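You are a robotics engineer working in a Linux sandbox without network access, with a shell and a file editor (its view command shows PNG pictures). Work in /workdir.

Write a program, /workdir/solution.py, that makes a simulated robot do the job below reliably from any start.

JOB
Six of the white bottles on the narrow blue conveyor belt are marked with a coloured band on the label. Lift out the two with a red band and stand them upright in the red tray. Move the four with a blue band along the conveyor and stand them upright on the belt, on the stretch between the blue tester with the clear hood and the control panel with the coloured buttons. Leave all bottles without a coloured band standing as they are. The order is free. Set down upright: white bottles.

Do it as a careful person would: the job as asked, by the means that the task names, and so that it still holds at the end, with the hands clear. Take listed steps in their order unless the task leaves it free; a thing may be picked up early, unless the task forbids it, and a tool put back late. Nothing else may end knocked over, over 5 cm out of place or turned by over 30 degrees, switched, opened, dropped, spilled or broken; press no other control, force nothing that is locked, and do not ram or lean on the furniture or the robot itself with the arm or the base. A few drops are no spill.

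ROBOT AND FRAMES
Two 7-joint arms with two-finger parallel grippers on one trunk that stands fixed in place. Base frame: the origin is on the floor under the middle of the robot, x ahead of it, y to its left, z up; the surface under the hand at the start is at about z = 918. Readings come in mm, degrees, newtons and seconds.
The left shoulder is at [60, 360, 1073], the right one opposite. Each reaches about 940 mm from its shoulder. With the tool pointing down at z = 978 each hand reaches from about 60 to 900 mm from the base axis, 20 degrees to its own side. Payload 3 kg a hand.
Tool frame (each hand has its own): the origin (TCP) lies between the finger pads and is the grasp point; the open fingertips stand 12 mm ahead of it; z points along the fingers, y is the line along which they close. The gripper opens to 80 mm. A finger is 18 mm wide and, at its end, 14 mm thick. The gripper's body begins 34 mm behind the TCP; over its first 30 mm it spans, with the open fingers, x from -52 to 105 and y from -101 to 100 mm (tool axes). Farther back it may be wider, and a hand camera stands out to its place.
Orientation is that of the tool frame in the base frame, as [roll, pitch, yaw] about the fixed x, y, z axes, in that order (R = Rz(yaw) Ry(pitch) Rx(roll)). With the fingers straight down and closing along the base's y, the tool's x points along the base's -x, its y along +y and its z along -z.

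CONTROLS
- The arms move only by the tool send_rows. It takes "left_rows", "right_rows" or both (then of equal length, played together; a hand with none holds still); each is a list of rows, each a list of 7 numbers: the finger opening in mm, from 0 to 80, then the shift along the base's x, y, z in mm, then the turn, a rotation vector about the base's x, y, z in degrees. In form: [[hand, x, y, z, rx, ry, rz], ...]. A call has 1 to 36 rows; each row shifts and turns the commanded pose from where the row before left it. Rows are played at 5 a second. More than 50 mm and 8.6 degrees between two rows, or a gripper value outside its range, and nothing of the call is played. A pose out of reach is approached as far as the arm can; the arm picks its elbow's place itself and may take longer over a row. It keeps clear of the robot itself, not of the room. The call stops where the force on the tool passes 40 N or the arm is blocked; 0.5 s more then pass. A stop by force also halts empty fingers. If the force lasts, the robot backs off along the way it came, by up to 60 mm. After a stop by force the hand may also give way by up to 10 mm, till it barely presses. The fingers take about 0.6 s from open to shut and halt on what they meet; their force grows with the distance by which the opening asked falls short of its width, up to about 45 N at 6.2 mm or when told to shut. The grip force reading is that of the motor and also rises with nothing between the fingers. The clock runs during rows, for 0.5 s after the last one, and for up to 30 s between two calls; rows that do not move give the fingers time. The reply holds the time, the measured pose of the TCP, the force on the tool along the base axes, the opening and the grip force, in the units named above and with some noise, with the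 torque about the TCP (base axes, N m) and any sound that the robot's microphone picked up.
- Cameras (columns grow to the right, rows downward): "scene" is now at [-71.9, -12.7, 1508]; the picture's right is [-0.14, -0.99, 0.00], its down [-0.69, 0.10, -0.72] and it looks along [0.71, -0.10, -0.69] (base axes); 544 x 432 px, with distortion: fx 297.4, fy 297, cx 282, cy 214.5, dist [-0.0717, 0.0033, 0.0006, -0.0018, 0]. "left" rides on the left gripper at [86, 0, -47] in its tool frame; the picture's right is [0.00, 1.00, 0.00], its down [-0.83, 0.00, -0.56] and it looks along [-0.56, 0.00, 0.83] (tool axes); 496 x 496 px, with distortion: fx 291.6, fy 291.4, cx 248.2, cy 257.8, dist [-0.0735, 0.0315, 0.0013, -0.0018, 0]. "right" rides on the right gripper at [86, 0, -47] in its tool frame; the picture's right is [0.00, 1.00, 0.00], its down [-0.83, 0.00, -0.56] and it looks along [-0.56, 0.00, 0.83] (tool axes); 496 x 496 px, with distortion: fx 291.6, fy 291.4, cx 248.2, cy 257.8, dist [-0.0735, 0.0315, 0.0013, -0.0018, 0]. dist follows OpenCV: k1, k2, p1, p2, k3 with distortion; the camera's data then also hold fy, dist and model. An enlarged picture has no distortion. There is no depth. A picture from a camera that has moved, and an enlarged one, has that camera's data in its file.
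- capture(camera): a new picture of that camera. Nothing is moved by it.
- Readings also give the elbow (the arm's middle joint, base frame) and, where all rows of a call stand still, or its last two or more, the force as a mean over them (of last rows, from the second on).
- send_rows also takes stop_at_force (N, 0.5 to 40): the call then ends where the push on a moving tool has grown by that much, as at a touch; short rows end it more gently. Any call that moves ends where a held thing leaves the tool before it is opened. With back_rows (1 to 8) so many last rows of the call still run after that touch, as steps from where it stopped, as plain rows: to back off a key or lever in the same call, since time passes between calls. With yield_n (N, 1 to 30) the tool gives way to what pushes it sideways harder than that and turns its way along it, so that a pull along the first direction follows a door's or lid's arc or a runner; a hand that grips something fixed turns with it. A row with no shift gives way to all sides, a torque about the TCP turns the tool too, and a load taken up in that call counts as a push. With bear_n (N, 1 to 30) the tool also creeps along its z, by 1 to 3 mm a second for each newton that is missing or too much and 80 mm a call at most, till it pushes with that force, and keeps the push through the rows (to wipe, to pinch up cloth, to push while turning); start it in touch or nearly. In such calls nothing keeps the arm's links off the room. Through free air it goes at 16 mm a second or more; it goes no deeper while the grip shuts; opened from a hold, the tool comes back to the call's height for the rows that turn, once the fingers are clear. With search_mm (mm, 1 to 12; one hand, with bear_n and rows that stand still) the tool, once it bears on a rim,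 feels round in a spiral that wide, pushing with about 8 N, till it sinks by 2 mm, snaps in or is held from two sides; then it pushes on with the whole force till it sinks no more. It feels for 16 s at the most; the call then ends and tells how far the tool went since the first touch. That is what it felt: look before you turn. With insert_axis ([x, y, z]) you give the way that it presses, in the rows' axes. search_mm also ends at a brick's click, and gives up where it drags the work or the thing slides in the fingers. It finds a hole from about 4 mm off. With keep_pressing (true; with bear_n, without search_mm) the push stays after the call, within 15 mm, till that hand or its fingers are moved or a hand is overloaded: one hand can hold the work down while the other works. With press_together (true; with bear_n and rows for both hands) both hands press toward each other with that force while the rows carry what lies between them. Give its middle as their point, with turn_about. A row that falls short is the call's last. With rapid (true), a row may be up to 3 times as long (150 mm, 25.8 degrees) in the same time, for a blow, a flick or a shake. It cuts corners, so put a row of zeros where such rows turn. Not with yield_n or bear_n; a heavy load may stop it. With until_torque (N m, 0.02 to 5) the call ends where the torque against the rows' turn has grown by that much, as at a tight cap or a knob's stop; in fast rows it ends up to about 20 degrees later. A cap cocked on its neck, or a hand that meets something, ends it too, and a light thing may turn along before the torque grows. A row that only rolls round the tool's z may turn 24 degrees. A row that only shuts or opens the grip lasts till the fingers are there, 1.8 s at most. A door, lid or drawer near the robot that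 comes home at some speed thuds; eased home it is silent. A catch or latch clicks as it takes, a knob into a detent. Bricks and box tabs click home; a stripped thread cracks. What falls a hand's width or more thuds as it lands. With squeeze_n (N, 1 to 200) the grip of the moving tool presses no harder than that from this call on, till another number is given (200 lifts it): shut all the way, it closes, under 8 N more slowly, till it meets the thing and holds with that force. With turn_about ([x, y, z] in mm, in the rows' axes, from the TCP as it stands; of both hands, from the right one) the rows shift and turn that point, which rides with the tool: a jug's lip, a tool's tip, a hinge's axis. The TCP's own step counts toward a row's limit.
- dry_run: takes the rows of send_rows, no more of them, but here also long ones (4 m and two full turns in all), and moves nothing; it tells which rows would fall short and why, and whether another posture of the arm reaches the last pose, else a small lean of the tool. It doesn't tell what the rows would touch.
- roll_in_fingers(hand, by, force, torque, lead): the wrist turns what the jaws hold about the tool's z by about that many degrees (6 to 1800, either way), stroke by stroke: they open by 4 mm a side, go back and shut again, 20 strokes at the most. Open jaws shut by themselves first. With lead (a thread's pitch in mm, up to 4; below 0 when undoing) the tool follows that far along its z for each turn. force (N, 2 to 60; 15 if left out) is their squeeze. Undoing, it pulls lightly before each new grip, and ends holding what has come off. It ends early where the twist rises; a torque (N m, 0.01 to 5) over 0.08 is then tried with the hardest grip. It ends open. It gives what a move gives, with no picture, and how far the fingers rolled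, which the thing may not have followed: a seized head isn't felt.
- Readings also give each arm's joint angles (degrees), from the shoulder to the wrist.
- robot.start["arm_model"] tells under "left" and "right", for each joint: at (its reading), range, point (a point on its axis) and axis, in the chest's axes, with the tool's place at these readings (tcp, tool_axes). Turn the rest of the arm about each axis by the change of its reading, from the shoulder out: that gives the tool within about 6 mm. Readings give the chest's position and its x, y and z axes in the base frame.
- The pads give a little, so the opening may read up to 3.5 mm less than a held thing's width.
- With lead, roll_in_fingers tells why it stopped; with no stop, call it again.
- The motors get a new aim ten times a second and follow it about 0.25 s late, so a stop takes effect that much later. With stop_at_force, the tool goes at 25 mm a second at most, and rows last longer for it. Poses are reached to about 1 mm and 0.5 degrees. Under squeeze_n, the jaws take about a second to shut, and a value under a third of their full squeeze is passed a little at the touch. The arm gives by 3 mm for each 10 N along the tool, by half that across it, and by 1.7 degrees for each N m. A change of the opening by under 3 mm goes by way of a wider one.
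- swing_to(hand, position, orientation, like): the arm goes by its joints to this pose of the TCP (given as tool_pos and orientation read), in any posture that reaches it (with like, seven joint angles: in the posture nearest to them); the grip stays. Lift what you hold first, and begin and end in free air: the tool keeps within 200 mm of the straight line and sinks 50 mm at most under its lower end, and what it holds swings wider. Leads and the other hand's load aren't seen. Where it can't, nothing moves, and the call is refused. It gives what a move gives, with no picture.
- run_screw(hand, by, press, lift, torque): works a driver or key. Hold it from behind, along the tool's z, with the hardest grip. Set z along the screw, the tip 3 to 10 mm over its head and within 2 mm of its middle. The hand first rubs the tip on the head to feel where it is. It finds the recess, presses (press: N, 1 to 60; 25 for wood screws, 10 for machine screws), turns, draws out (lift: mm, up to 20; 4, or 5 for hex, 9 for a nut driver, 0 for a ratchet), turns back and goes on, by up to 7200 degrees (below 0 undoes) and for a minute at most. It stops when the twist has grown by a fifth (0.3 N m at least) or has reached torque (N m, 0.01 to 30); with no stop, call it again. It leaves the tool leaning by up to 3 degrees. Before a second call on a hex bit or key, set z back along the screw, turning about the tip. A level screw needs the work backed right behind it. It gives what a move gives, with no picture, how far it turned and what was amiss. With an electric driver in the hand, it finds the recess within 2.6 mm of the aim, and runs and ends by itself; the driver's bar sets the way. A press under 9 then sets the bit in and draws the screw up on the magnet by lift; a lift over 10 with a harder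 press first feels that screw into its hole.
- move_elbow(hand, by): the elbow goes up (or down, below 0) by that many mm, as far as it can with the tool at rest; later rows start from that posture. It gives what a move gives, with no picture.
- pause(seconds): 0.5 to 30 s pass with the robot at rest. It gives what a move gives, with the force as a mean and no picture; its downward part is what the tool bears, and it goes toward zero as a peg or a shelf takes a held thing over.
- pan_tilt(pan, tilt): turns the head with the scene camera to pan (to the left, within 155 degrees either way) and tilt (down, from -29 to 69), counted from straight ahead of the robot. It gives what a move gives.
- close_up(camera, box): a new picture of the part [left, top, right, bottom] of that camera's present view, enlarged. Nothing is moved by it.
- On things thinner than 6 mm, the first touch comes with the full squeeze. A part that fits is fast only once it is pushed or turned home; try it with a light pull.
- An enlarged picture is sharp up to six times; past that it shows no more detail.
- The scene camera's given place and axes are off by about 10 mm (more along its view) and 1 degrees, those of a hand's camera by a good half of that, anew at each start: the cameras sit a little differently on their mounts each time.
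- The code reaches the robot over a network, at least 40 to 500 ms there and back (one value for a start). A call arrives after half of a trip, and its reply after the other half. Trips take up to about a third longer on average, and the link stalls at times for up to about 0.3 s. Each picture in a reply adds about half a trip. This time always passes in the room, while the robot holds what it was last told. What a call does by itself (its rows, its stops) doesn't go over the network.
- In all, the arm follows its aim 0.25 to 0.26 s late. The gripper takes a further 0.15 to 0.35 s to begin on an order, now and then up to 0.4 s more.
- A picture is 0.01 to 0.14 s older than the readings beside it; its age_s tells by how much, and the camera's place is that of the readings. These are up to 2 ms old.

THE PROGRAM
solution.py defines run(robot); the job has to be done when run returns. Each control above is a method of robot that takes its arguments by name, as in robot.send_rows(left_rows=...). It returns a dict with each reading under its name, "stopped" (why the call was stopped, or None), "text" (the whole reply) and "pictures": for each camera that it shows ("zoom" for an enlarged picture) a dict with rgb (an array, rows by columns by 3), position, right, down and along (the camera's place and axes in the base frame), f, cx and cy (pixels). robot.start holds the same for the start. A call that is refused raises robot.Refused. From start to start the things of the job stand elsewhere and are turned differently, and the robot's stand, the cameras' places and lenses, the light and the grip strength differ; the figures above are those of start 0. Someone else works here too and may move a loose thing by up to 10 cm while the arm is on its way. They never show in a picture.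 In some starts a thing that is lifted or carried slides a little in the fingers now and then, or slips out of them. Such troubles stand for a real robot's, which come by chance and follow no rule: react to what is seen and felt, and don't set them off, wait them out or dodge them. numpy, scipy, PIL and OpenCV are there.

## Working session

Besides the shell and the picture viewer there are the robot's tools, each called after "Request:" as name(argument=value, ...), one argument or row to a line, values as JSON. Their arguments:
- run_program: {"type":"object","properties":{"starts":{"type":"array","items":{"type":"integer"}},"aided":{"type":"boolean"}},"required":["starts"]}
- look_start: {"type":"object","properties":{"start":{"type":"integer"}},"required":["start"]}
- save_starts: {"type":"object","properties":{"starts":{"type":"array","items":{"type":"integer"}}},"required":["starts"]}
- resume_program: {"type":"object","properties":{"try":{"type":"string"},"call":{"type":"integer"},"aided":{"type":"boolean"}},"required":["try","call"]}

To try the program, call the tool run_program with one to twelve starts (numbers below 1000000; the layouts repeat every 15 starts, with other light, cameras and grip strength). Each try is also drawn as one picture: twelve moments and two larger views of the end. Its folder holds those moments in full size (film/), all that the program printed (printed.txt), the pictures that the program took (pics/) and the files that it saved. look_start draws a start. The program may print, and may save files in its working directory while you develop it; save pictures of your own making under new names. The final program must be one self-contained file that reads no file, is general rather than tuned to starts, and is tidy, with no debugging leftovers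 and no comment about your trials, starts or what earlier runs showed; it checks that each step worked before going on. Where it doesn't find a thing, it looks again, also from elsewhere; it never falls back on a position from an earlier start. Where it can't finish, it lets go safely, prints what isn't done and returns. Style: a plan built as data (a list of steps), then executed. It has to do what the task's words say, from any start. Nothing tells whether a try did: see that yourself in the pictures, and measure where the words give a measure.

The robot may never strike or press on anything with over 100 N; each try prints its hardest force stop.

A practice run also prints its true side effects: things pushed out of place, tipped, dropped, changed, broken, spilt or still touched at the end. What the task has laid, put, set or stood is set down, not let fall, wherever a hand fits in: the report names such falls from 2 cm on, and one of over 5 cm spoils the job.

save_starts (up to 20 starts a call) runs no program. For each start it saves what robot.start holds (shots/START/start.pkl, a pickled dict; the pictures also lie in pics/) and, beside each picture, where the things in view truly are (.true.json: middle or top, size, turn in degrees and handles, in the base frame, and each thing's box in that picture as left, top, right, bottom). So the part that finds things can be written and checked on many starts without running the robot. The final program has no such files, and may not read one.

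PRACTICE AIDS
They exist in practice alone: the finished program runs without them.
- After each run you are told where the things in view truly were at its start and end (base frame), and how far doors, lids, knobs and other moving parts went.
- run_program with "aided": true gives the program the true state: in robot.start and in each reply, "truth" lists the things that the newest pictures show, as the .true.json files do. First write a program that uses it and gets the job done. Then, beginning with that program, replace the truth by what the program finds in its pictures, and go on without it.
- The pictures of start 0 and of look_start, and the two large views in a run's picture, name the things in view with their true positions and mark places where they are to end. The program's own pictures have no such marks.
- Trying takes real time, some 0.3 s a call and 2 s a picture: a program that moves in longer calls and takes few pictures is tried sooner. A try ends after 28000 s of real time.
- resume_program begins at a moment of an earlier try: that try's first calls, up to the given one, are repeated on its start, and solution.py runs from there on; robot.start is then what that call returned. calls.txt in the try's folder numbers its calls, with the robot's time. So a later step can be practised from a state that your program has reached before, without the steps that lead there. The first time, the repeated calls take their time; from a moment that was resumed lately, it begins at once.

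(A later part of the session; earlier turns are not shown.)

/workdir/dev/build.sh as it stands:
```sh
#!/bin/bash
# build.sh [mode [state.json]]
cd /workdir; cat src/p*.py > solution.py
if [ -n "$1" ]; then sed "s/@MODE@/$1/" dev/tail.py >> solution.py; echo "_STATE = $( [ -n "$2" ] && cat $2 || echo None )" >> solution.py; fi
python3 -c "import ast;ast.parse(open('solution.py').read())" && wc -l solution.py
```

```bash
cd /workdir && cat src/p4_paths.py src/p5_arm.py
```

```text
# ---------------------------------------------------------------- the hand and its paths

SHOULDERS = {"left": np.array([60.0, 360.0, 1073.0]), "right": np.array([60.0, -360.0, 1073.0])}
INWARD = {"left": -1, "right": 1}    # the wrist can turn much farther this way than the other
UPPER_ARM, FOREARM = 327.0, 393.0
WRIST_REACH = (265.0, 702.0)         # from the shoulder to the wrist, with the elbow clear of its two ends
GRIP_H = 90.0                        # the fingertips end above the groove under the cap
HOVER, CLEARANCE = 41.0, 12.0
WIDE, AJAR = 80.0, 42.0              # finger openings for looking and for going round a cap
CAMERA, CAMERA_SLANT = np.array([86.0, 0.0, -47.0]), 34.0
PAD_MIDDLE = np.array([0.0, 5.8, 4.0])    # from the middle of a pad's face
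HAND_BOXES = [((-32, -103, -100), (32, 103, -34)), ((-52, -25, -100), (-32, 25, -34)),
              ((64, -20, -85), (106, 20, -34)), ((-55, -55, -170), (55, 55, -100))]
MARGINS = ((3.0, 1e4), (6.0, 6.0), (10.0, 1.5), (16.0, 0.4))     # (gap, cost of having less than that)
YAWS = np.arange(-127.5, 128, 7.5)
LEANS = (0, 8, 15, 21, 27)
EASY = 9.0                           # a carry that costs less than this is better than changing hands
RAISING_LEAN, RAISING_H = -40.0, 92.0     # the grip from which a lying bottle can be swung upright


class Pose(namedtuple("Pose", "position yaw lean roll", defaults=[0.0])):
    """Fingers down, then leaned about their closing line toward the heading `yaw`, away from the camera.

    `roll` tips the closing line itself. The fields may be arrays, for many poses at once.
    """

    @property
    def turn(self):
        angles = np.stack(np.broadcast_arrays(self.yaw, 180.0 - np.asarray(self.lean), self.roll), -1)
        return Rotation.from_euler("ZYX", angles, degrees=True)

    def raised(self, by):
        return self._replace(position=self.position + UP * by)


Carry = namedtuple("Carry", "cost hand lean places yaws")
Grip = namedtuple("Grip", "cost hand pose width raises")


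def wrist_yaw(hand, position, yaw):
    """The same heading, counted the way round that the wrist can turn."""
    ahead = heading(position - SHOULDERS[hand])
    return ahead + INWARD[hand] * ((INWARD[hand] * (yaw - ahead) + 135) % 360 - 135)


def pose_of(hand, position, turn):
    axes = -turn.as_matrix()
    lean, roll = np.degrees([np.arcsin(axes[2, 0]), np.arctan2(axes[2, 1], axes[2, 2])])
    return Pose(position, wrist_yaw(hand, position, heading(axes[:, 0])), lean, roll)


def finger_boxes(opening):
    return [((-10, side * opening / 2, front), (10, side * (opening / 2 + thick), back))
            for side in (-1, 1) for thick, front, back in ((15, 12, -10), (21, -10, -22), (27, -22, -34))]


def box_points(low, high, spacing):
    points = grid(*[np.linspace(a, b, int(np.ceil(abs(b - a) / spacing)) + 1) for a, b in zip(low, high)]).reshape(-1, 3)
    return points[(np.isclose(points, low) | np.isclose(points, high)).any(1)]


@lru_cache
def hand_points(opening):
    return np.vstack([box_points(*box, 15) for box in HAND_BOXES] + [box_points(*box, 8) for box in finger_boxes(opening)])


def reach_cost(hand, poses):
    """Small within easy reach, more with the hand in line with the forearm, huge beyond the arm's range."""
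    pointing = poses.turn.as_matrix()[..., 2]
    outward = poses.position - 207 * pointing - SHOULDERS[hand]
    wrist = outward - 88 * normed(outward - (outward * pointing).sum(-1, keepdims=True) * pointing)
    length, (near, far) = np.linalg.norm(wrist, axis=-1), WRIST_REACH
    sag = np.arccos(np.clip((FOREARM ** 2 + length ** 2 - UPPER_ARM ** 2) / (2 * FOREARM * length), -1, 1))
    slope = np.arcsin(wrist[..., 2] / length) - sag - np.radians(12)
    forearm = at_height(unit(heading(wrist)) * np.cos(slope)[..., None], np.sin(slope))
    bend = np.degrees(np.arccos(np.clip((forearm * pointing).sum(-1), -1, 1)))
    twist = INWARD[hand] * (poses.yaw - heading(outward))
    beyond = (length < near) | (length > far) | (twist < -102) | (twist > 190) | (INWARD[hand] * poses.position[..., 1] > 330)
    return ramp(length, near + 70, near) + ramp(length, far - 25, far) + 4 * ramp(bend, 35, 15) + 1e4 * beyond


class Room:
    """Tells how tight poses of the hand are among the mapped obstacles."""

    def __init__(self, world, skip=None):
        self.rasters = [(world.heights(gap, gap, skip), cost) for gap, cost in MARGINS]

    def cost(self, poses, body):
        """`body` are points in the tool's frame."""
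        offsets = body.astype(np.float32) @ np.swapaxes(poses.turn.as_matrix(), -1, -2).astype(np.float32)
        points = poses.position[..., None, :].astype(np.float32) + offsets
        x, y = (np.clip(points[..., k] - np.float32(AREA_MIN[k] - 0.5), 0, AREA_SIZE[k] - 1).astype(np.int32) for k in (0, 1))
        flat = x * AREA_SIZE[1] + y
        return sum(cost * (raster.take(flat) > points[..., 2]).any(-1) for raster, cost in self.rasters)

    def way_cost(self, hand, way, body):
        poses = between(way)
        costs = np.minimum(self.cost(poses, body), 300) + np.minimum(reach_cost(hand, poses), 30) + 0.1
        return costs.sum()


def resample(points, spacing):
    run = np.r_[0, np.cumsum(np.linalg.norm(np.diff(points, axis=0), axis=1) + 1e-9)]
    even = np.linspace(0, run[-1], int(run[-1] / spacing) + 2)
    return np.stack([np.interp(even, run, column) for column in points.T], -1)


def between(way, spacing=12.0, lever=130.0):
    """Closely spaced poses along a list of poses. A turn counts as the way of a point at `lever`."""
    per_degree = np.radians(lever)
    points = resample(np.array([[*pose.position, *np.multiply(pose[1:], per_degree)] for pose in way]), spacing)
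    return Pose(points[:, :3], *points[:, 3:].T / per_degree)


def low_route(world, bottle, start, goal):
    """Places of the grip on a way that keeps a bottle just above the bench and wide of other things."""
    step = 5
    places = area_grid(step)
    rise = np.maximum(cells(world.heights(BODY_R + 4, skip=bottle), places) - BELT_Z, 0)
    gap = world.clearance(places, BELT_Z, bottle) - BODY_R
    toll = 1 + 0.25 * rise + 4.0 * (gap < 8) + 2.0 * (gap < 18) + 1.0 * (gap < 38)
    toll += 4.0 * (1 - ramp(world.clearance(places, BELT_Z + SHOULDER_H - 8, bottle), 40, 125))
    number = np.arange(toll.size).reshape(toll.shape)
    inner = number[2:-2, 2:-2].ravel()
    moves = ((1, 0), (0, 1), (1, 1), (1, -1), (2, 1), (2, -1), (1, 2), (1, -2))
    ends = [inner + dx * toll.shape[1] + dy for dx, dy in moves]
    costs = [np.hypot(*move) * (toll.flat[inner] + toll.flat[end]) for move, end in zip(moves, ends)]
    graph = sparse.csr_matrix((np.concatenate(costs), (np.tile(inner, len(moves)), np.concatenate(ends))), (toll.size,) * 2)
    _, before = dijkstra(graph, directed=False, indices=cells(number, goal, step), return_predecessors=True)
    nodes = [cells(number, start, step)]
    while before[nodes[-1]] >= 0:
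        nodes.append(before[nodes[-1]])
    way = resample(np.vstack([start, places.reshape(-1, 2)[nodes[1:-1]], goal]), 2.0)
    way[1:-1] = ndimage.gaussian_filter1d(way, 4, axis=0, mode="nearest")[1:-1]
    way = resample(way, 8.0)
    tops = np.maximum(cells(world.heights(BODY_R + 2, skip=bottle), way), [world.floor(place) for place in way])
    tops = ndimage.gaussian_filter1d(ndimage.maximum_filter1d(tops, 13, mode="nearest"), 1.5, mode="nearest")
    return at_height(way, tops + CLEARANCE + GRIP_H)


def plan_carry(world, room, hand, lean, places, first_yaw=None, picking=True):
    """The best yaw of the hand at each place of a route. None where the hand can't follow it."""
    def end_cost(xy):
        grips = Pose(at_height(xy, world.floor(xy) + GRIP_H), YAWS, lean)
        return 3 * (room.cost(grips, hand_points(AJAR)) + reach_cost(hand, grips.raised(HOVER))) + np.abs(YAWS) / 200

    total = end_cost(places[0]) if picking else np.zeros(len(YAWS))
    if first_yaw is not None:
        total = total + 1e4 * (np.abs(YAWS - first_yaw) > 3.8)
    last = end_cost(places[-1])
    if total.min() >= 1e4 or last.min() >= 1e4:
        return None
    options = []
    for place in places:
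        shifted = np.stack([np.r_[np.inf, total[:-1]] + 0.08, total, np.r_[total[1:], np.inf] + 0.08])
        options.append(shifted.argmin(0) - 1)
        poses = Pose(place, YAWS, lean)
        total = shifted.min(0) + 0.3 * room.cost(poses, hand_points(2 * CAP_R)) + 0.1 * reach_cost(hand, poses)
    total = total + last
    if total.min() >= 1e3:
        return None
    choice = [total.argmin()]
    for option in options[::-1]:
        choice.append(choice[-1] + option[choice[-1]])
    return Carry(total.min() + (lean / 9) ** 2, hand, lean, np.vstack([places[0], places]), YAWS[choice[::-1]])


def poses_of(carry):
    yaws = ndimage.gaussian_filter1d(carry.yaws, 1.0, mode="nearest")
    yaws[[0, -1]] = carry.yaws[[0, -1]]
    return [Pose(place, yaw, carry.lean) for place, yaw in zip(carry.places, yaws)]


def best_carry(world, bottle, goal, ruled_out):
    places, room = low_route(world, bottle, bottle.xy, goal), Room(world, bottle)
    carries = [plan_carry(world, room, hand, lean, places)
               for hand in SHOULDERS for lean in LEANS if (hand, lean) not in ruled_out]
    return min(filter(None, carries), key=lambda carry: carry.cost, default=None)


def free_way(world, hand, start, goal, opening):
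    """Poses for the empty hand: straight if there is room, else drawn up and back on the way."""
    room = Room(world)

    def aside(pose, z, back):
        position = pose.position.copy()
        position[2] = max(position[2], z)
        if world.belt and back is not None:
            position[:2] -= unit(world.belt.angle) * max(world.belt.to_local(position)[0] + back, 0)
        return pose._replace(position=position)

    ways = [[aside(start, z, back), aside(goal, z, back), goal] for z in (1050, 1095, 1135) for back in (None, 40, 130)]
    return min(ways, key=lambda way: room.way_cost(hand, [start, *way], hand_points(opening)))


def viewpoint(world, hand, aim, swing, span):
    """A pose from which the hand's camera sees a place; `swing` turns it off the arm's own heading."""
    room = Room(world)
    for more, turned in ((0, swing), (50, swing), (50, swing / 2), (120, swing / 2), (0, 90 * INWARD[hand]), (220, 0), (350, 0)):
        for lean in (0, 10, 20, -15):
            pose = Pose(at_height(aim, BELT_Z + 70), heading(aim - SHOULDERS[hand][:2]) + turned, lean)
            sight = pose._replace(lean=lean + CAMERA_SLANT - 4).turn.apply(UP)
            pose.position[:] -= (span + more) * sight + pose.turn.apply(CAMERA)
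            pose.position[2] = np.clip(pose.position[2], 1095, 1260)
            tight = room.cost(pose, hand_points(WIDE)) + reach_cost(hand, pose)
            if tight < 0.9 and distance(pose.position, SHOULDERS[hand]) > 260 and pose.position[0] > 220:
                return pose
    raise Trouble("no place to look from")


def spare_places(world, bottle, near, hands, room_wanted, reach=(350, 720)):
    """Clear places on the bench within `reach` of the shoulders of these hands; roomy ones close to `near` first."""
    places = area_grid(10).reshape(-1, 2)
    across, gap = world.belt.to_local(places)[:, 0], world.clearance(places, BELT_Z, bottle)
    barred = (across > -95) | (across < -420) | (np.abs(places[:, 1]) > 330) | (gap < BODY_R + 12)
    barred |= (np.abs(world.tray.to_local(places)) < TRAY_HALF).all(1)
    price = distance(places, near) + 1e5 * barred + 8 * np.maximum(room_wanted - gap, 0) + 3 * np.maximum(420 - places[:, 0], 0)
    for hand in hands:
        span = distance(places, SHOULDERS[hand])
        price += 10 * np.maximum(np.maximum(span - reach[1], reach[0] - span), 0)
    return places[price.argsort()[:300]]


def body_points(pose, width, foot, axis):
    """Points of a hand and of the core of the bottle in it, in the tool's frame."""
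    side = normed(np.cross(axis, pose.turn.apply(UP) + [0.3, 0.2, 0]))
    ring = (BODY_R - 4.5) * unit(np.arange(0, 360, 45)) @ [side, np.cross(axis, side)]
    points = foot + np.linspace(0, SHOULDER_H, 6)[:, None, None] * axis + ring
    return np.vstack([hand_points(width), pose.turn.inv().apply(points.reshape(-1, 3) - pose.position)])


def standing_ways(world, hand, start, bottle, foot, axis, goal):
    """Ways that bring a held bottle, however it hangs, upright over its goal or a nearer place; the best first."""
    room, body = Room(world, bottle), body_points(start, 2 * CAP_R, foot, axis)
    spots = spare_places(world, bottle, foot, [hand], 80)[::3]
    price = distance(spots, foot) / 20 + np.arange(len(spots)) / 25
    if goal is not None:
        spots, price = np.vstack([goal, spots]), np.r_[distance(goal, foot) / 20 - 4, price]
    feet = at_height(spots, [world.floor(spot) for spot in spots])
    righting = Rotation.align_vectors([UP], [axis])[0]
    upright, ways = pose_of(hand, start.position, righting * start.turn), []
    for twist in range(-90, 91, 30):
        grip = (Rotation.from_euler("z", twist, degrees=True) * righting).apply(start.position - foot)
        ends = upright._replace(position=feet + grip, yaw=upright.yaw + twist)
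        costs = price + abs(twist) / 30 + room.cost(ends, hand_points(AJAR)) + 3 * reach_cost(hand, ends.raised(HOVER))
        for k in {0, costs.argmin()}:
            end = ends._replace(position=ends.position[k]).raised(CLEARANCE)
            for lift in (0, 38, 100):
                z = max(end.position[2] + lift, start.position[2] + CLEARANCE)
                lifted, above = (pose.raised(z - pose.position[2]) for pose in (start, end))
                for middle in (lifted._replace(position=above.position), above._replace(position=lifted.position)):
                    way = [lifted, middle, above, end]
                    ways.append((costs[k] + lift / 5 + room.way_cost(hand, way, body) / 3, way, spots[k]))
    return [(way, spot) for cost, way, spot in sorted(ways, key=lambda option: option[0]) if cost < 500]


def lying_grip(room, hand, fallen, height=RAISING_H, lean=RAISING_LEAN, back=0):
    position = fallen.point(height) + 2 * UP
    pose = Pose(position, wrist_yaw(hand, position, heading(fallen.axis) + back), lean)
    width, raises = 2 * (CAP_R if height > SHOULDER_H else BODY_R), lean == RAISING_LEAN
    cost = room.cost(pose, hand_points(width + 14)) + 3 * reach_cost(hand, pose.raised(60))
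    cost += distance(position, SHOULDERS[hand]) / 300 + (0 if raises else 8 + abs(lean) / 15 + abs(height - 48) / 30)
    return Grip(cost, hand, pose, width, raises)


def lying_grips(world, fallen):
    """The grips that there is room for on a lying bottle, the best first."""
    room = Room(world, fallen)
    holds = [(), *product((48, 30, 60, RAISING_H), (0, -15, 15, -28), (0, 180))]
    grips = [lying_grip(room, hand, fallen, *hold) for hand in SHOULDERS for hold in holds]
    return sorted((grip for grip in grips if grip.cost < 1e3), key=lambda grip: grip.cost)


def righting_way(world, fallen, grip):
    """From a grip on a lying bottle to a clear place, where it ends upright or, at least, ready to be raised."""
    room, hand, start = Room(world, fallen), grip.hand, grip.pose
    spots = spare_places(world, fallen, start.position, [hand], 150, (470, 560))[::50]
    body = body_points(start, grip.width, fallen.foot, fallen.axis)
    pitch = np.degrees(np.arcsin(fallen.axis[2])) * np.cos(np.radians(start.yaw - heading(fallen.axis)))
    held_at, ways = (start.position - fallen.foot) @ fallen.axis, []
    for (rank, spot), twist, lift in product(enumerate(spots), (0, 45, -45, 90), (CLEARANCE, 50, 115)):
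        axis = at_height(unit(heading(spot - SHOULDERS[hand][:2]) + INWARD[hand] * twist), 0.0)
        yaw = wrist_yaw(hand, at_height(spot, 0.0), start.yaw + heading(axis) - heading(fallen.axis))
        lifted = start.raised(lift)
        arrived = lifted._replace(position=at_height(spot, lifted.position[2]))
        laid = Pose(at_height(spot, BENCH_Z + BODY_R + 2 + CLEARANCE), yaw, start.lean - pitch)
        way, cost = [lifted, arrived, laid._replace(position=arrived.position), laid], lift / 10 + rank / 2
        if grip.raises:
            way[-1:] = [Pose(at_height(spot, BENCH_Z + CLEARANCE + RAISING_H * up + BODY_R * flat), yaw, laid.lean + angle)
                        for angle in range(15, 91, 15) for flat, up in [unit(angle)]]
        else:
            relaid = Fallen(fallen.band, at_height(spot, BENCH_Z + BODY_R) - held_at * axis, axis)
            cost += 5 * min(lying_grip(room, either, relaid).cost for either in SHOULDERS)
        ways.append((cost + room.way_cost(hand, way, body), way))
    cost, way = min(ways, key=lambda pair: pair[0])
    return way if cost < 300 else None


# ---------------------------------------------------------------- the arms

PARKED_JOINTS = [-34, -42, 0, 135, 0, 87, -34]


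class Arm:
    def __init__(self, robot, hand):
        self.robot, self.hand = robot, hand
        self.mount = np.zeros(6)
        self.opening = WIDE
        self.load, self.load_width = None, 0.0
        self.hang = None             # the load's foot and axis in the tool's frame
        self.parked = False
        self.note(robot.start)

    def note(self, reply):
        position = np.array(reply[self.hand + "_tool_pos"], float)
        self.turn = Rotation.from_euler("xyz", reply[self.hand + "_orientation"], degrees=True)
        self.pose = pose_of(self.hand, position, self.turn)
        self.width = reply[self.hand + "_grip_width"]
        self.askew = abs(reply[self.hand + "_joint angles"][2])

    def rows(self, poses):
        """Rows from the present pose through these poses."""
        shifts = np.diff(np.vstack([self.pose.position, poses.position]), axis=0)
        turns = Rotation.concatenate([self.turn, poses.turn])
        twists = (turns[1:] * turns[:-1].inv()).as_rotvec(degrees=True)
        return [[self.opening, *shift.tolist(), *twist.tolist()] for shift, twist in zip(shifts, twists)]

    def send(self, rows, **options):
        """Plays rows. Gives the reason if they were stopped."""
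        for first in range(0, len(rows), 36):
            reply = self.robot.send_rows(**{self.hand + "_rows": rows[first:first + 36]}, **options)
            self.note(reply)
            if reply["stopped"]:
                return reply["stopped"]
        return None

    def glide(self, way, speed, **options):
        """Goes through poses with a gentle start and end. Gives the reason if it was stopped."""
        self.parked = False
        fine = between([self.pose, *way], 0.5, max(130, 1.6 * speed))
        last = len(fine.yaw) - 1
        count = int(np.ceil(last * 0.5 / (0.2 * speed))) + (2 if speed > 30 else 0)
        pace = np.minimum(np.minimum(np.arange(count), np.arange(count)[::-1]) + 1, 3 if speed > 30 else 1)
        stops = np.rint(np.cumsum(pace) / pace.sum() * last).astype(int)
        return self.send(self.rows(Pose(*(values[stops] for values in fine))), **options)

    def move(self, way, speed, within=8.0, **options):
        """Like glide, but it has to get there."""
        stopped = self.glide(way, speed, **options)
        if stopped:
            raise Trouble(f"{self.hand} arm {stopped}")
        if np.linalg.norm(self.pose.position - way[-1].position) > within:
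            raise Trouble(f"{self.hand} arm fell short")

    def straighten(self, pose):
        """Over many moves the elbow wanders sideways; this brings it back. For the parked arm only."""
        self.note(self.robot.swing_to(hand=self.hand, position=pose.position.tolist(), like=PARKED_JOINTS,
                                      orientation=pose.turn.as_euler("xyz", degrees=True).tolist()))

    def fingers(self, opening):
        self.opening = opening
        self.send([[opening, 0, 0, 0, 0, 0, 0]] * 3)

    def grasp(self, load, width):
        self.load, self.load_width = load, width
        self.fingers(0.0)
        if not self.holds():
            raise Trouble("the fingers missed the bottle")

    def holds(self):
        return self.load is not None and 2 * CAP_R - 5 < self.width < self.load_width + 4

    def can_follow(self, way):
        poses = between([self.pose, *way], 1.0)
        some = np.linspace(0, len(poses.yaw) - 1, 25).astype(int)[1:]
        rows = self.rows(Pose(*(values[some] for values in poses)))
        return "would fall short" not in self.robot.dry_run(**{self.hand + "_rows": rows})["text"]

    def in_base(self, points):
        return self.pose.position + self.turn.apply(points)

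    def pads(self):
        return self.in_base([PAD_MIDDLE * [1, side, 1] + [0, side * self.width / 2, 0] for side in (-1, 1)])

    def look(self):
        hiding = [self.in_base(box_points(np.array(low) + [-2, 0, 0], np.array(high) + [2, 0, 0], 99))
                  for low, high in finger_boxes(self.width - 3)]
        view = View(self.robot.capture(camera=self.hand)["pictures"][self.hand], self.mount, hiding)
        if not self.load:
            find_caps(view)
        return view

    def hanging(self):
        """Foot and axis of the held bottle."""
        return self.in_base(self.hang[0]), self.turn.apply(self.hang[1])

    def note_hang(self, foot, axis):
        self.hang = self.turn.inv().apply([foot - self.pose.position, axis])

    def load_has_slid(self):
        """Looks at the bottle that hangs by its cap and notes how it hangs now, if that has changed."""
        foot, axis, shares = find_hanging(self.look(), self.load.band, self.pose.position, self.pose.yaw, self.hanging())
        slid = shares.mean() > 0.6 and shares.min() > 0.25 and np.linalg.norm(foot - self.hanging()[0]) > 8
        if slid:
            self.note_hang(foot, axis)
        return slid

    def load_offset(self):
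        """Looks how far the cap is from the middle between the opened fingers."""
        across = at_height(unit(self.pose.yaw + 90), 0.0)
        foot, axis, shares = fit_bottle([Likeness(self.look(), self.load.band)], *self.hanging(), [across], [across])
        return (foot + CAP_H * axis - self.pose.position) @ across if shares.mean() > 0.5 else 0.0
```

```bash
cd /workdir && cat src/p6_job.py
```

```text
# ---------------------------------------------------------------- the job

Step = namedtuple("Step", "action subject")
TRIES = 3
LEG = 18         # poses of a carry between two looks


class Job:
    def __init__(self, robot):
        self.robot = robot
        self.arms = {hand: Arm(robot, hand) for hand in SHOULDERS}
        self.world = World()
        self.scene_mount = np.zeros(6)
        self.scene_view = None
        self.surveyed = False
        self.unmarked = []
        self.confirmed = set()
        self.setbacks = Counter()
        self.last_place = None

    # ---- getting about

    def travel(self, arm, goal, opening):
        for other in self.arms.values():
            if other is not arm or arm.askew > 35:
                self.park(other)
        way = free_way(self.world, arm.hand, arm.pose, goal, max(opening, arm.opening))
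        arm.opening = opening
        arm.move(way, 170)

    def park(self, arm):
        if not arm.parked:
            goal = Pose(np.array([330, -540 * INWARD[arm.hand], 1220.0]), 0.0, 0.0)
            arm.move(free_way(self.world, arm.hand, arm.pose, goal, arm.opening), 200, within=40)
            if arm.askew > 10:
                arm.straighten(goal)
            arm.parked = True

    def park_both(self):
        for arm in sorted(self.arms.values(), key=lambda arm: arm.pose.position[2]):
            self.park(arm)

    # ---- looking

    def from_head(self, around=None, half=0.0):
        """A picture of the scene camera: all of it, or enlarged around a place."""
        hiding = [arm.in_base(box_points(*box, 999)) for arm in self.arms.values()
                  for box in HAND_BOXES + finger_boxes(arm.width) + [((-90, -90, -300), (90, 90, -110))]]
        hiding += [arm.pose.position + box_points((-22, -22, -GRIP_H - 12), (22, 22, 10), 999)
                   for arm in self.arms.values() if arm.load]
        if around is None:
            self.scene_view = View(self.robot.capture(camera="scene")["pictures"]["scene"], self.scene_mount, hiding)
            return self.scene_view
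        whole, middle = self.scene_view, at_height(around, BELT_Z + 45)
        size = np.minimum(2 * half * whole.scale(middle) / whole.size[0], 1) * whole.size
        corner = np.clip(whole.project(middle) - size / 2, 0, whole.size - size)
        box = [int(v) for v in (*corner, *(corner + size))]
        view = View(self.robot.close_up(camera="scene", box=box)["pictures"]["zoom"], self.scene_mount, hiding)
        find_caps(view)
        return view

    def from_hand(self, aim, swing, span, arm=None):
        arm = arm or min(self.arms.values(), key=lambda arm: distance(aim, SHOULDERS[arm.hand]) + 60 * arm.parked)
        self.travel(arm, viewpoint(self.world, arm.hand, aim[:2], swing, span), WIDE)
        return arm.look()

    def look_at(self, aim, swing=0.0, span=230.0):
        view = self.from_hand(aim, swing, span)
        self.world.absorb(view)
        return view

    def overview(self):
        """With the arms aside, the head finds the belt and, roughly, the bottles on it."""
        self.park_both()
        for pan, tilt in ((0, 44), (0, 32), (-15, 40), (15, 40)):
            self.robot.pan_tilt(pan=pan, tilt=tilt)
            rough = World()
            if rough.find_belt([self.from_head()]):
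                views = [self.from_head(rough.belt.to_base([-50, y]), 270) for y in (330, -80)]
                for view in views:
                    rough.absorb(view, slack=6)
                if rough.marked():
                    return rough, views
        raise Trouble("found no belt with banded bottles")

    def calibrate(self, arm, aim):
        """Pictures of a place from several sides, from which the hand's camera is corrected."""
        views = []
        for swing, span in ((-40, 220), (0, 290), (40, 220), (0, 190), (20, 330), (-20, 260)):
            views.append(self.from_hand(aim, swing, span, arm))
            if len(views) == 1:
                pads = arm.pads()
            if len(views) >= 4 and calibrate_hand(views, pads):
                return views
        raise Trouble(f"could not calibrate the {arm.hand} camera")

    def survey(self, _):
        """Calibrates the cameras and maps the bench."""
        rough, head_views = self.overview()
        world = self.world = World()
        world.belt, views = rough.belt, []
        for hand, arm in self.arms.items():
            nearest = sorted(rough.marked(), key=lambda b: distance(b.xy, SHOULDERS[hand]))[:4]
            views += self.calibrate(arm, np.mean([b.xy for b in nearest], axis=0))
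        world.find_belt(views)
        for view in views:
            world.absorb(view)
        known = [at_height(b.xy, world.floor(b.xy) + CAP_H) for b in world.bottles if b.error < 4]
        if not calibrate_scene(head_views, np.array(known)):
            raise Trouble("could not calibrate the scene camera")
        for view in head_views:
            world.absorb(view, slack=6)
        self.find_stretch(views[-4:])
        self.find_tray()
        self.unmarked = [bottle for bottle in world.bottles if bottle.band == "plain"]
        self.surveyed = True

    def find_stretch(self, views):
        """Finds the tester, then the control panel to the right of it."""
        world = self.world
        aims = [0, -200, 200, -400]
        while not world.find_tester(views):
            if not aims:
                raise Trouble("found no tester")
            views = [self.look_at(world.belt.to_base([40, aims.pop(0)]), span=320)]
        for count, (y, swing) in enumerate(((-290, 0), (-420, -35), (-550, -35), (-350, -60))):
            views = [*views, self.look_at(world.belt.to_base([-50, world.tester_y + y]), swing, 300)]
            if count and world.find_panel([views[-1], views[-2], self.scene_view]):
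                tester, panel = world.belt.to_base([[0, world.tester_y], [0, world.panel_y]])
                world.find_belt(views)
                world.tester_y, world.panel_y = world.belt.to_local([tester, panel])[:, 1]
                return
        raise Trouble("found no control panel")

    def find_tray(self):
        if self.world.find_tray([self.from_head()]):
            return
        self.park_both()
        if self.world.find_tray([self.from_head()]):
            return
        for y in (-250, 50, 300):
            if self.world.find_tray([self.look_at(np.array([480.0, y]), span=380)]):
                return
        raise Trouble("found no red tray")

    def find_fallen(self, band, around):
        """Looks at a place from two sides. Gives foot and axis of a bottle that lies there."""
        views = []
        for swing in (-35, 35, 0):
            views.append(self.from_hand(around, swing, 190))
            lying = len(views) > 1 and find_lying(views, band, self.world.taken(), self.world.floor)
            if lying:
                return lying
        return None

    def search(self, band):
        """Looks for a missing bottle, standing or lying: where the last trouble was, then all over the bench."""
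        world = self.world
        sweep = [(0, 330), (0, 100), (0, -130), (0, -360), (-230, -300), (-230, -50), (-230, 220), (-420, 150), (-420, -150)]
        aims = [(world.belt.to_base(place), 25 - 50 * (self.setbacks[Step("search", band)] % 2), 290) for place in sweep]
        if self.last_place is not None:
            aims = [(self.last_place, 0, 240), (self.last_place, 40, 320), *aims]
        for aim, swing, span in aims:
            view = self.from_hand(aim, swing, span)
            hint = find_lying([view], band, world.taken(), world.floor)
            lying = hint and self.find_fallen(band, hint[0] + 48 * hint[1])
            if lying:
                world.fallen.append(Fallen(band, *lying))
            else:
                world.absorb(view)
                world.recognise_tilted(view, band, self.unmarked)
            if not world.lacks(band):
                return
        raise Trouble(f"a bottle with a {band} band is missing")

    def inspect(self, band):
        """Sees for itself that the bottles with this band stand where they belong."""
        world = self.world
        since = world.looks
        if band == "red":
            self.find_tray()
        self.last_place = np.mean([b.xy for b in world.marked(band)], axis=0)
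        for swing in (0, 35, -35):
            self.look_at(self.last_place, swing, 250)
            if sum(b.seen > since and world.is_home(b) for b in world.marked(band)) >= WANTED[band]:
                self.confirmed.add(band)
                return
        world.bottles = [b for b in world.bottles if b.band != band or b.seen > since or not world.is_home(b)]
        raise Trouble(f"the bottles with a {band} band are not all in place")

    # ---- moving a standing bottle

    def free_home(self, bottle):
        others = self.world.taken(bottle)
        for gap in (56, 46, 40):
            for home in self.world.homes(bottle.band):
                if not others or distance(others, home).min() > gap:
                    return home
        raise Trouble("no free place to set the bottle")

    def choose_carry(self, bottle, find_home, ruled_out):
        """Straight to its home if one hand can do that with ease, else to where the other hand takes over."""
        world = self.world
        home = find_home()
        direct = best_carry(world, bottle, home, ruled_out)
        if direct is None or direct.cost > EASY:
            relay = spare_places(world, bottle, (bottle.xy + home) / 2, SHOULDERS, 110)[0]
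            first = best_carry(world, bottle, relay, ruled_out) if distance(relay, bottle.xy) > 40 else None
            if first and (direct is None or first.cost + EASY < direct.cost):
                return first, lambda: spare_places(world, bottle, relay, SHOULDERS, 110)[0]
        if direct is None:
            raise Trouble("no way to move the bottle")
        return direct, find_home

    def grip_pose(self, xy, yaw, lean):
        return Pose(at_height(xy, self.world.floor(xy) + GRIP_H), yaw, lean)

    def approach(self, bottle, find_home):
        """Brings a hand over a bottle and sees from there that it is the right one, in the right place."""
        world, band, ruled_out = self.world, bottle.band, set()
        for _ in range(8):
            carry, find_goal = self.choose_carry(bottle, find_home, ruled_out)
            arm, planned_at = self.arms[carry.hand], bottle.xy
            self.travel(arm, self.grip_pose(bottle.xy, carry.yaws[0], carry.lean).raised(HOVER), AJAR)
            route = carry.places[:, :2]
            world.absorb(self.from_head(route.mean(0), max(np.ptp(route, axis=0).max() / 2 + 90, 270)), slack=6)
            world.absorb(arm.look())
            unseen = bottle.seen != world.looks
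            if bottle not in world.bottles or bottle.band != band or unseen and ruled_out:
                world.forget(bottle)
                raise Trouble("the bottle is not where it was seen")
            if unseen:
                ruled_out.add((carry.hand, carry.lean))
            if unseen or distance(bottle.xy, planned_at) > 6:
                continue
            places = low_route(world, bottle, bottle.xy, find_goal())
            checked = plan_carry(world, Room(world, bottle), arm.hand, carry.lean, places, carry.yaws[0])
            if checked is None:
                continue
            grip, rest = (self.grip_pose(places[k], checked.yaws[k], carry.lean) for k in (0, -1))
            if arm.can_follow([grip, *poses_of(checked), rest, rest.raised(HOVER)]):
                return arm, grip, find_goal
            ruled_out.add((carry.hand, carry.lean))
        raise Trouble("found no grip on the bottle")

    def pick_up(self, arm, bottle, grip, width):
        self.confirmed.clear()
        arm.move([grip.raised(min(26, arm.pose.position[2] - grip.position[2]))], 60)
        arm.move([grip], 25, stop_at_force=5)
        if np.linalg.norm((arm.pose.position - grip.position) * [1, 1, 2]) > 1.3:
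            arm.move([grip], 20, stop_at_force=5)
        arm.grasp(bottle, width)

    def haul(self, arm, way, speed):
        """Moves a held bottle and checks that it is still held."""
        try:
            arm.move(way, speed)
        finally:
            self.last_place = arm.pose.position[:2]
        if not arm.holds():
            raise Trouble("the bottle slipped out")

    def carry(self, arm, find_goal):
        """Takes the held bottle toward its goal in short legs, with a look after each. Ends early if it slides."""
        world, bottle = self.world, arm.load
        yaw, lean = arm.pose.yaw, arm.pose.lean
        for leg in range(25):
            goal = find_goal()
            if leg and distance(goal, arm.pose.position) < 5:
                return goal
            places = low_route(world, bottle, arm.pose.position[:2], goal)
            carry = plan_carry(world, Room(world, bottle), arm.hand, lean, places, yaw, picking=False)
            if carry is None:
                raise Trouble("the way is blocked")
            way = poses_of(carry)
            legs_left = int(np.ceil(len(way) / LEG))
            count = len(way) // legs_left
            if way[0].position[2] > arm.pose.position[2] + 3:
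                self.haul(arm, way[:1], 50)
            self.haul(arm, way[:count], 60)
            bottle.xy, yaw = arm.pose.position[:2], carry.yaws[count - 1]
            if arm.load_has_slid():
                return goal
            world.find_tray([self.from_head()])
            if legs_left == 2:
                world.absorb(self.from_head(goal, 200), slack=6)
        raise Trouble("the goal keeps moving")

    def lower(self, arm, by):
        """Lowers the held bottle till a surface takes it. Tells whether that was about as far down as expected."""
        rest = arm.pose.raised(-by)
        touched = by > CLEARANCE + 8 and arm.glide([rest.raised(CLEARANCE)], 25, stop_at_force=3)
        touched = touched or arm.glide([rest.raised(-11)], 10, stop_at_force=3)
        if not arm.holds():
            raise Trouble("the bottle slipped out")
        if not touched:
            raise Trouble("the bottle met no surface")
        return arm.pose.position[2] < rest.position[2] + 6

    def let_go(self, arm):
        """Opens the fingers and draws the hand up. A cap that clings to one finger is wiped off first."""
        by_cap, rest = arm.holds() and isinstance(arm.load, Bottle), arm.pose
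        arm.fingers(arm.load_width + AJAR - 2 * CAP_R)
        for _ in range(8 if by_cap else 0):
            offset = arm.load_offset()
            if abs(offset) < 4:
                break
            wipe = np.array([[0, 0, 0], [5.5, 0, 0], [-5.5, 0, 0], [0, 0, 0], [0, offset, 4]])
            shifts = Rotation.from_euler("z", rest.yaw, degrees=True).apply(wipe)
            arm.move([rest._replace(position=rest.position + shift) for shift in shifts], 10)
        arm.load = None
        arm.move([arm.pose.raised(max(BELT_Z + GRIP_H + HOVER - arm.pose.position[2], 10))], 60, within=20)

    def hold_upright(self, arm, goal):
        """Turns and shifts the hand till its bottle hangs upright over the goal or a nearer place. Gives that place."""
        for way, spot in standing_ways(self.world, arm.hand, arm.pose, arm.load, *arm.hanging(), goal)[:30:3]:
            if arm.can_follow(way):
                self.haul(arm, way[:1], 30)
                self.haul(arm, way[1:], 45)
                arm.load_has_slid()
                return spot
        raise Trouble("no room to stand the bottle up")

    def stands_already(self, arm):
        """Whether the held bottle has slid down onto a level place, where it can be gripped anew."""
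        world, (foot, axis) = self.world, arm.hanging()
        on_edge = abs(abs(world.belt.to_local(foot)[0]) - BELT_HALF) < BODY_R
        if foot[2] > world.floor(foot) + 5 or distance(axis, UP) > 0.14 or on_edge:
            return False
        grip = self.grip_pose(foot[:2], arm.pose.yaw, arm.pose.lean)
        return Room(world, arm.load).cost(grip, hand_points(AJAR)) < 5

    def set_down(self, arm, goal):
        """Stands the held bottle at its goal or, if it has slid on the way, nearby. Lets go and sees that it stays."""
        world, bottle = self.world, arm.load
        for _ in range(5):
            if self.stands_already(arm):
                break
            foot, axis = arm.hanging()
            if goal is None or distance(foot, goal) > 8 or distance(axis, UP) > 0.1:
                goal = self.hold_upright(arm, goal)
            elif self.lower(arm, foot[2] - world.floor(foot)):
                break
            elif not arm.load_has_slid():
                goal = None
        else:
            raise Trouble("found no footing for the bottle")
        bottle.xy, bottle.error = arm.hanging()[0][:2], 10.0
        self.let_go(arm)
        looks = world.looks
        if abs(arm.pose.lean) < 35:
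            world.absorb(arm.look())
        if bottle.seen <= looks and bottle in world.bottles:
            self.look_at(bottle.xy)
        if bottle.seen <= looks:
            world.forget(bottle)
            raise Trouble("the bottle does not stand where it was set")

    def move_once(self, bottle, find_home):
        self.last_place = bottle.xy
        arm, grip, find_goal = self.approach(bottle, find_home)
        self.pick_up(arm, bottle, grip, 2 * CAP_R)
        arm.note_hang(at_height(arm.pose.position, self.world.floor(bottle.xy)), UP)
        self.set_down(arm, self.carry(arm, find_goal))

    def bring(self, bottle):
        """Moves a bottle to its home, if need be by way of places where it is gripped anew."""
        for _ in range(8):
            if bottle not in self.world.bottles or self.world.is_home(bottle):
                return
            self.move_once(bottle, lambda: self.free_home(bottle))
        raise Trouble("the bottle does not get home")

    # ---- standing up a bottle that fell

    def approach_fallen(self, fallen):
        """Brings a hand over a lying bottle and sees from there that it has not rolled away. None without room."""
        world = self.world
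        for grip in lying_grips(world, fallen)[:10]:
            arm, way = self.arms[grip.hand], righting_way(world, fallen, grip)
            hover = grip.pose.raised(75)
            if way and arm.can_follow([hover, grip.pose, *way]):
                self.travel(arm, hover, grip.width + 14)
                foot, axis, shares = fit_bottle([Likeness(arm.look(), fallen.band)], fallen.foot, fallen.axis,
                                                np.eye(3)[:2], [np.cross(UP, fallen.axis)])
                if shares.mean() < 0.5 or distance(foot + 48 * axis, fallen.point(48)) > 5:
                    world.forget(fallen)
                    raise Trouble("the bottle does not lie where it was seen")
                if arm.can_follow([grip.pose, *way]):
                    return arm, grip, way
        return None

    def make_room(self, fallen):
        """Takes the banded bottle that stands next to a lying one aside."""
        world, middle = self.world, fallen.point(48)[:2]
        near = [bottle for bottle in world.marked() if distance(bottle.xy, middle) < 140]
        if not near:
            raise Trouble("no room to grip the lying bottle")
        bottle = min(near, key=lambda b: distance(b.xy, middle))
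        hand = min(SHOULDERS, key=lambda hand: distance(SHOULDERS[hand], middle))
        self.move_once(bottle, lambda: next(place for place in spare_places(world, bottle, middle, [hand], 100)
                                            if distance(place, middle) > 170))

    def move_fallen(self, fallen, arm, grip, way):
        """Takes a lying bottle to a clear place and stands it up there or, if the grip won't allow that, lays it down."""
        world = self.world
        self.pick_up(arm, fallen, grip.pose, grip.width)
        arm.note_hang(fallen.foot, fallen.axis)
        self.haul(arm, way[:1], 50)
        self.haul(arm, way[1:], 70)
        world.forget(fallen)
        foot, axis = arm.hanging()
        if grip.raises:
            arm.load = Bottle(foot[:2])
            arm.load.votes[fallen.band] = 1.0
            world.bottles.append(arm.load)
            arm.load_has_slid()
            self.set_down(arm, foot[:2])
        else:
            self.lower(arm, CLEARANCE)
            self.let_go(arm)
            lying = self.find_fallen(fallen.band, foot + 48 * axis)
            if not lying:
                raise Trouble("the bottle does not lie where it was laid")
            fallen.foot, fallen.axis = lying
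            world.fallen.append(fallen)

    def stand_up(self, fallen):
        """Gets a lying bottle upright, if need be after making room for the hand."""
        for _ in range(4):
            self.last_place = fallen.point(48)[:2]
            reached = self.approach_fallen(fallen)
            if reached:
                self.move_fallen(fallen, *reached)
            else:
                self.make_room(fallen)
            if fallen not in self.world.fallen:
                return
        raise Trouble("the bottle does not get upright")

    # ---- the plan

    def free_hand(self, arm):
        """After trouble: what a hand still holds is set down, and the hand is drawn up."""
        load = arm.load
        if arm.holds() and isinstance(load, Bottle):
            arm.load_has_slid()
            attempt("setting down", self.set_down, arm, None)
        if arm.holds():
            arm.glide([arm.pose.raised(BENCH_Z + 15 - arm.pose.position[2])], 15, stop_at_force=3)
        if arm.load:
            self.world.forget(load)
            self.let_go(arm)
        elif arm.pose.position[2] < BELT_Z + GRIP_H + HOVER - 8:
            arm.glide([arm.pose.raised(BELT_Z + GRIP_H + HOVER - arm.pose.position[2])], 50)

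    def make_plan(self):
        """The steps that can be planned from the present map. A step that failed goes last, then is left out."""
        world = self.world
        if self.surveyed:
            waiting = sorted((b for b in world.marked() if not world.is_home(b)), key=lambda b: world.belt.to_local(b.xy).sum())
            stages = [[Step("search", band) for band in WANTED if world.lacks(band)],
                      [*(Step("stand_up", fallen) for fallen in world.fallen), *(Step("bring", bottle) for bottle in waiting)],
                      [Step("inspect", band) for band in WANTED if band not in self.confirmed and self.all_home(band)]]
        else:
            stages = [[Step("survey", None)]]
        plans = [sorted((s for s in steps if self.setbacks[s] < TRIES), key=lambda s: self.setbacks[s]) for steps in stages]
        return next(filter(None, plans), [])

    def all_home(self, band):
        return sum(map(self.world.is_home, self.world.marked(band))) >= WANTED[band]

    def execute(self, plan):
        """Runs steps till one fails or changes what can be planned."""
        for step in plan:
            if not attempt(step.action, getattr(self, step.action), step.subject):
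                for search in (Step("search", band) for band in WANTED if step.action != "search"):
                    self.setbacks[search] = min(self.setbacks[search], TRIES - 1)
                self.setbacks[step] += 1
                for arm in self.arms.values():
                    attempt("letting go", self.free_hand, arm)
                return
            if step.action == "stand_up":
                return

    def work(self):
        for _ in range(40):
            plan = self.make_plan()
            if not plan:
                return
            self.execute(plan)


def attempt(name, action, *arguments):
    """Runs an action and tells whether it worked. If not, it prints why."""
    try:
        action(*arguments)
    except Exception as trouble:
        print(f"{name}: {trouble}")
        return False
    return True


def run(robot):
    job = Job(robot)
    attempt("planning", job.work)
    attempt("clearing the hands", job.park_both)
    for band, wanted in WANTED.items():
        if band not in job.confirmed:
            placed = sum(map(job.world.is_home, job.world.marked(band))) if job.surveyed else 0
            print(f"not done: {placed} of {wanted} bottles with a {band} band were set in place, and that is not confirmed")
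```

```bash
cd /workdir && cp -r src dev/src_v5 && dev/build.sh drop && cat dev/tail.py && ls runs | tail -5 && df -h . | tail -1
```

```text
1806 solution.py


# ======== development logging ========
import pickle as _pk, traceback as _tb, time as _time
_MODE = "@MODE@"
_print = print
_FULL = []
def print(*a):
    line = ' '.join(map(str, a)); _FULL.append(line)
    if not any(k in line for k in (' pick_up ', ' let_go ', ' bring ', 'MAP', ' inspect ', ' free_hand ')): _print(line[:210])
_real_run = run
_LOG = []
_LAST = {}
class _Rec:
    def __init__(s, r):
        s.r = r; s.start = r.start; s.Refused = r.Refused
    def __getattr__(s, n):
        f = getattr(s.r, n)
        def g(**k):
            rep = f(**k)
            _LOG.append((n, k, {a: ({c: {x: y for x, y in p.items() if x != 'rgb'} for c, p in b.items()} if a == 'pictures' else b) for a, b in rep.items()}))
            _LAST.update({a: b for a, b in rep.items() if a in ('clock',)})
            if rep.get('stopped') and k.get('stop_at_force') != 3:
                h = 'left' if 'left_rows' in k else 'right'
                print(f"      #{len(_LOG)} stop: {rep['stopped']} | {rep.get(h+'_tool_pos')} w={rep.get(h+'_grip_width')} F={rep.get(h+'_wrist_force')}")
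            for line in rep['text'].splitlines():
                if 'sound' in line or 'heard' in line or 'would fall' in line: print(f"      #{len(_LOG)}", line[:200])
            return rep
        return g
def _fmt(a):
    if isinstance(a, Bottle): return f"{a.band}@{np.round(a.xy,1).tolist()}"
    if isinstance(a, Arm): return f"{a.hand}@{np.round(a.pose.position,1).tolist()} w={a.width}"
    if isinstance(a, Carry): return f"carry({a.hand} cost={a.cost:.1f} lean={a.lean:.0f} yaw={a.yaws[0]}->{a.yaws[-1]} to={a.places[-1].round().tolist()} zmax={a.places[:,2].max():.0f})"
    if isinstance(a, Fallen): return f"fallen {a.band} mid={a.point(46).round(1).tolist()} head={heading(a.axis):.0f} up={a.axis[2]:.2f}"
    if isinstance(a, Grip): return f"grip({a.hand} cost={a.cost:.1f} raises={a.raises})"
    if isinstance(a, list): return 'way to ' + _fmt(a[-1])
    if isinstance(a, Pose): return f"pose({a.position.round(1).tolist()} yaw={a.yaw:.0f} lean={a.lean:.0f})"
    if isinstance(a, np.ndarray): return str(a.round().tolist())
    return '' if callable(a) else str(a)
def _trace(name):
    f = getattr(Job, name)
    def g(s, *a, **k):
        print(f"  #{len(_LOG)} t={_LAST.get('clock')} {name}", *map(_fmt, a))
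        return f(s, *a, **k)
    setattr(Job, name, g)
for _n in ('search', 'inspect', 'bring', 'pick_up', 'let_go', 'free_hand', 'stand_up', 'find_fallen', 'hold_upright', 'make_room', 'move_fallen'):
    if hasattr(Job, _n): _trace(_n)
_attempt = attempt
def attempt(name, action, *a):
    def g(*a):
        try: action(*a)
        except Trouble: raise
        except Exception:
            print('CRASH', _tb.format_exc().replace('\n', ' | ')[-200:]); _FULL.append(_tb.format_exc()); raise
    return _attempt(name, g, *a)
def _dump(job):
    w = job.world
    print('MAP belt', w.belt, 'tester', w.tester_y, 'panel', w.panel_y, 'tray', w.tray)
    print('MAP', [_fmt(b) for b in w.marked()], len(w.bottles))
    print('MAP mounts', [a.mount.round(2).tolist() for a in job.arms.values()], job.scene_mount.round(2).tolist())
_plan = Job.make_plan
def _plan2(s):
    if s.surveyed and s.last_place is not None:
        w = s.world; f = lambda v: np.round(v, 2).tolist()
        d = dict(mounts=[f(a.mount) for a in s.arms.values()], scene=f(s.scene_mount), belt=f([*w.belt.origin, w.belt.angle]), tray=f([*w.tray.origin, w.tray.angle]),
                 ends=f([w.tester_y, w.panel_y]), last=f(s.last_place), bottles=[[*f(b.xy), b.band] for b in w.bottles])
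        open(f'state_{len(_LOG)}.txt', 'w').write(repr(d))
    return _plan(s)
Job.make_plan = _plan2
_survey = Job.survey
_fh = find_hanging
def find_hanging(view, band, grip, yaw, before):
    foot, axis, sh = r = _fh(view, band, grip, yaw, before)
    F = at_height(unit(np.array([yaw, yaw + 90])), 0.0); c = foot + CAP_H * axis - grip
    d = np.r_[-c[2], F @ c, np.degrees(np.arcsin(F @ axis))]
    if np.abs(d).max() > 5.5 or sh.mean() < 0.68: print(f"      #{len(_LOG)} HANG slide/off/tilt {d.round(1).tolist()} shares {sh.astype(float).round(2).tolist()} at {grip.round().tolist()}")
    return r
_mt = World.move_tray
def _mt2(s, t):
    print(f"      #{len(_LOG)} TRAY MOVED", s.tray, t); _mt(s, t)
World.move_tray = _mt2
def _survey2(s, _):
    if _STATE:
        w = s.world; d = _STATE
        for a, m in zip(s.arms.values(), d['mounts']): a.mount[:] = m
        s.scene_mount[:] = d['scene']; w.belt = Frame(np.array(d['belt'][:2]), d['belt'][2]); w.tray = Frame(np.array(d['tray'][:2]), d['tray'][2])
        w.tester_y, w.panel_y = d['ends']; s.last_place = np.array(d['last']); s.surveyed = True
        for x, y, band in d['bottles']:
            w.bottles.append(Bottle(np.array([x, y]), 2.0)); w.bottles[-1].votes[band] = 1.0
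        s.from_head()
        return
    try: _survey(s, _)
    finally: _dump(s)
    if _MODE == 'survey': raise SystemExit
Job.survey = _survey2
_RNG = [None]; _DROPS = [0]
if 'drop' in _MODE:
    _haul = Job.haul
    def _haul2(s, arm, way, speed):
        over = s.world.floor(way[-1].position) == TRAY_Z or s.world.floor(arm.pose.position) == TRAY_Z
        if speed == 60 and _DROPS[0] < 2 and _RNG[0].random() < (0.3 if over else 0.1):
            _DROPS[0] += 1; k = int(_RNG[0].integers(2, max(len(way) - 3, 3)))
            print(f"  #{len(_LOG)} TEST DROP", _fmt(arm.load), way[k].position.round())
            _haul(s, arm, way[:k], speed)
            fine = between([arm.pose, *way[k:k + 8]], 12.0)
            rows = arm.rows(Pose(*(v[1:] for v in fine)))
            for r in rows: r[0] = 33.0
            arm.send(rows); arm.opening = 33.0
            s.last_place = arm.pose.position[:2]
            raise Trouble('test drop')
        return _haul(s, arm, way, speed)
    Job.haul = _haul2
if 'shift' in _MODE:
    _appr = Job.approach; _N = [0]
    def _appr2(s, bottle, fh):
        w, rng = s.world, _RNG[0]
        if rng.random() < 0.3 and _N[0] < 4:
            _N[0] += 1; d = unit(rng.uniform(0, 360)) * rng.uniform(25, 100)
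            if bottle.band == 'red' and rng.random() < 0.7:
                print(f"  #{len(_LOG)} TEST TRAY", d.round()); _mt(w, Frame(w.tray.origin + d, w.tray.angle + rng.uniform(-15, 15)))
            else:
                for _ in range(50):
                    if distance(w.taken(bottle), bottle.xy + d).min() > 42 and -150 < w.belt.to_local(bottle.xy + d)[0] < 30 and w.floor(bottle.xy + d) != TRAY_Z: break
                    d = unit(rng.uniform(0, 360)) * rng.uniform(25, 100)
                print(f"  #{len(_LOG)} TEST BOTTLE", _fmt(bottle), d.round()); bottle.xy = bottle.xy + d
        return _appr(s, bottle, fh)
    Job.approach = _appr2
def run(robot):
    _RNG[0] = np.random.default_rng(int(abs(sum(robot.start['left_tool_pos']) + 7 * sum(robot.start['right_tool_pos'])) * 10))
    try:
        _real_run(_Rec(robot))
    except SystemExit:
        pass
    except Exception:
        _tb.print_exc(); print(_tb.format_exc())
    finally:
        _pk.dump(_LOG, open('log.pkl', 'wb')); _pk.dump({k: v for k, v in robot.start.items() if k != 'pictures'}, open('start.pkl', 'wb'))
        print('END', len(_LOG)); open('full.txt', 'w').write('\n'.join(_FULL) + '\n')
if 'low' in _MODE: GRIP_H = 87.6; HOVER = 43.4
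_lc = Arm.load_offset
def _lc2(s):
    r = _lc(s)
    if abs(r) > 3: print(f"      #{len(_LOG)} CLINGS {r:.1f}")
    return r
Arm.load_offset = _lc2
026_start95
026_start96
026_start97
026_start98
026_start99
/dev/vda        252G  4.6G   77G   6% /
```

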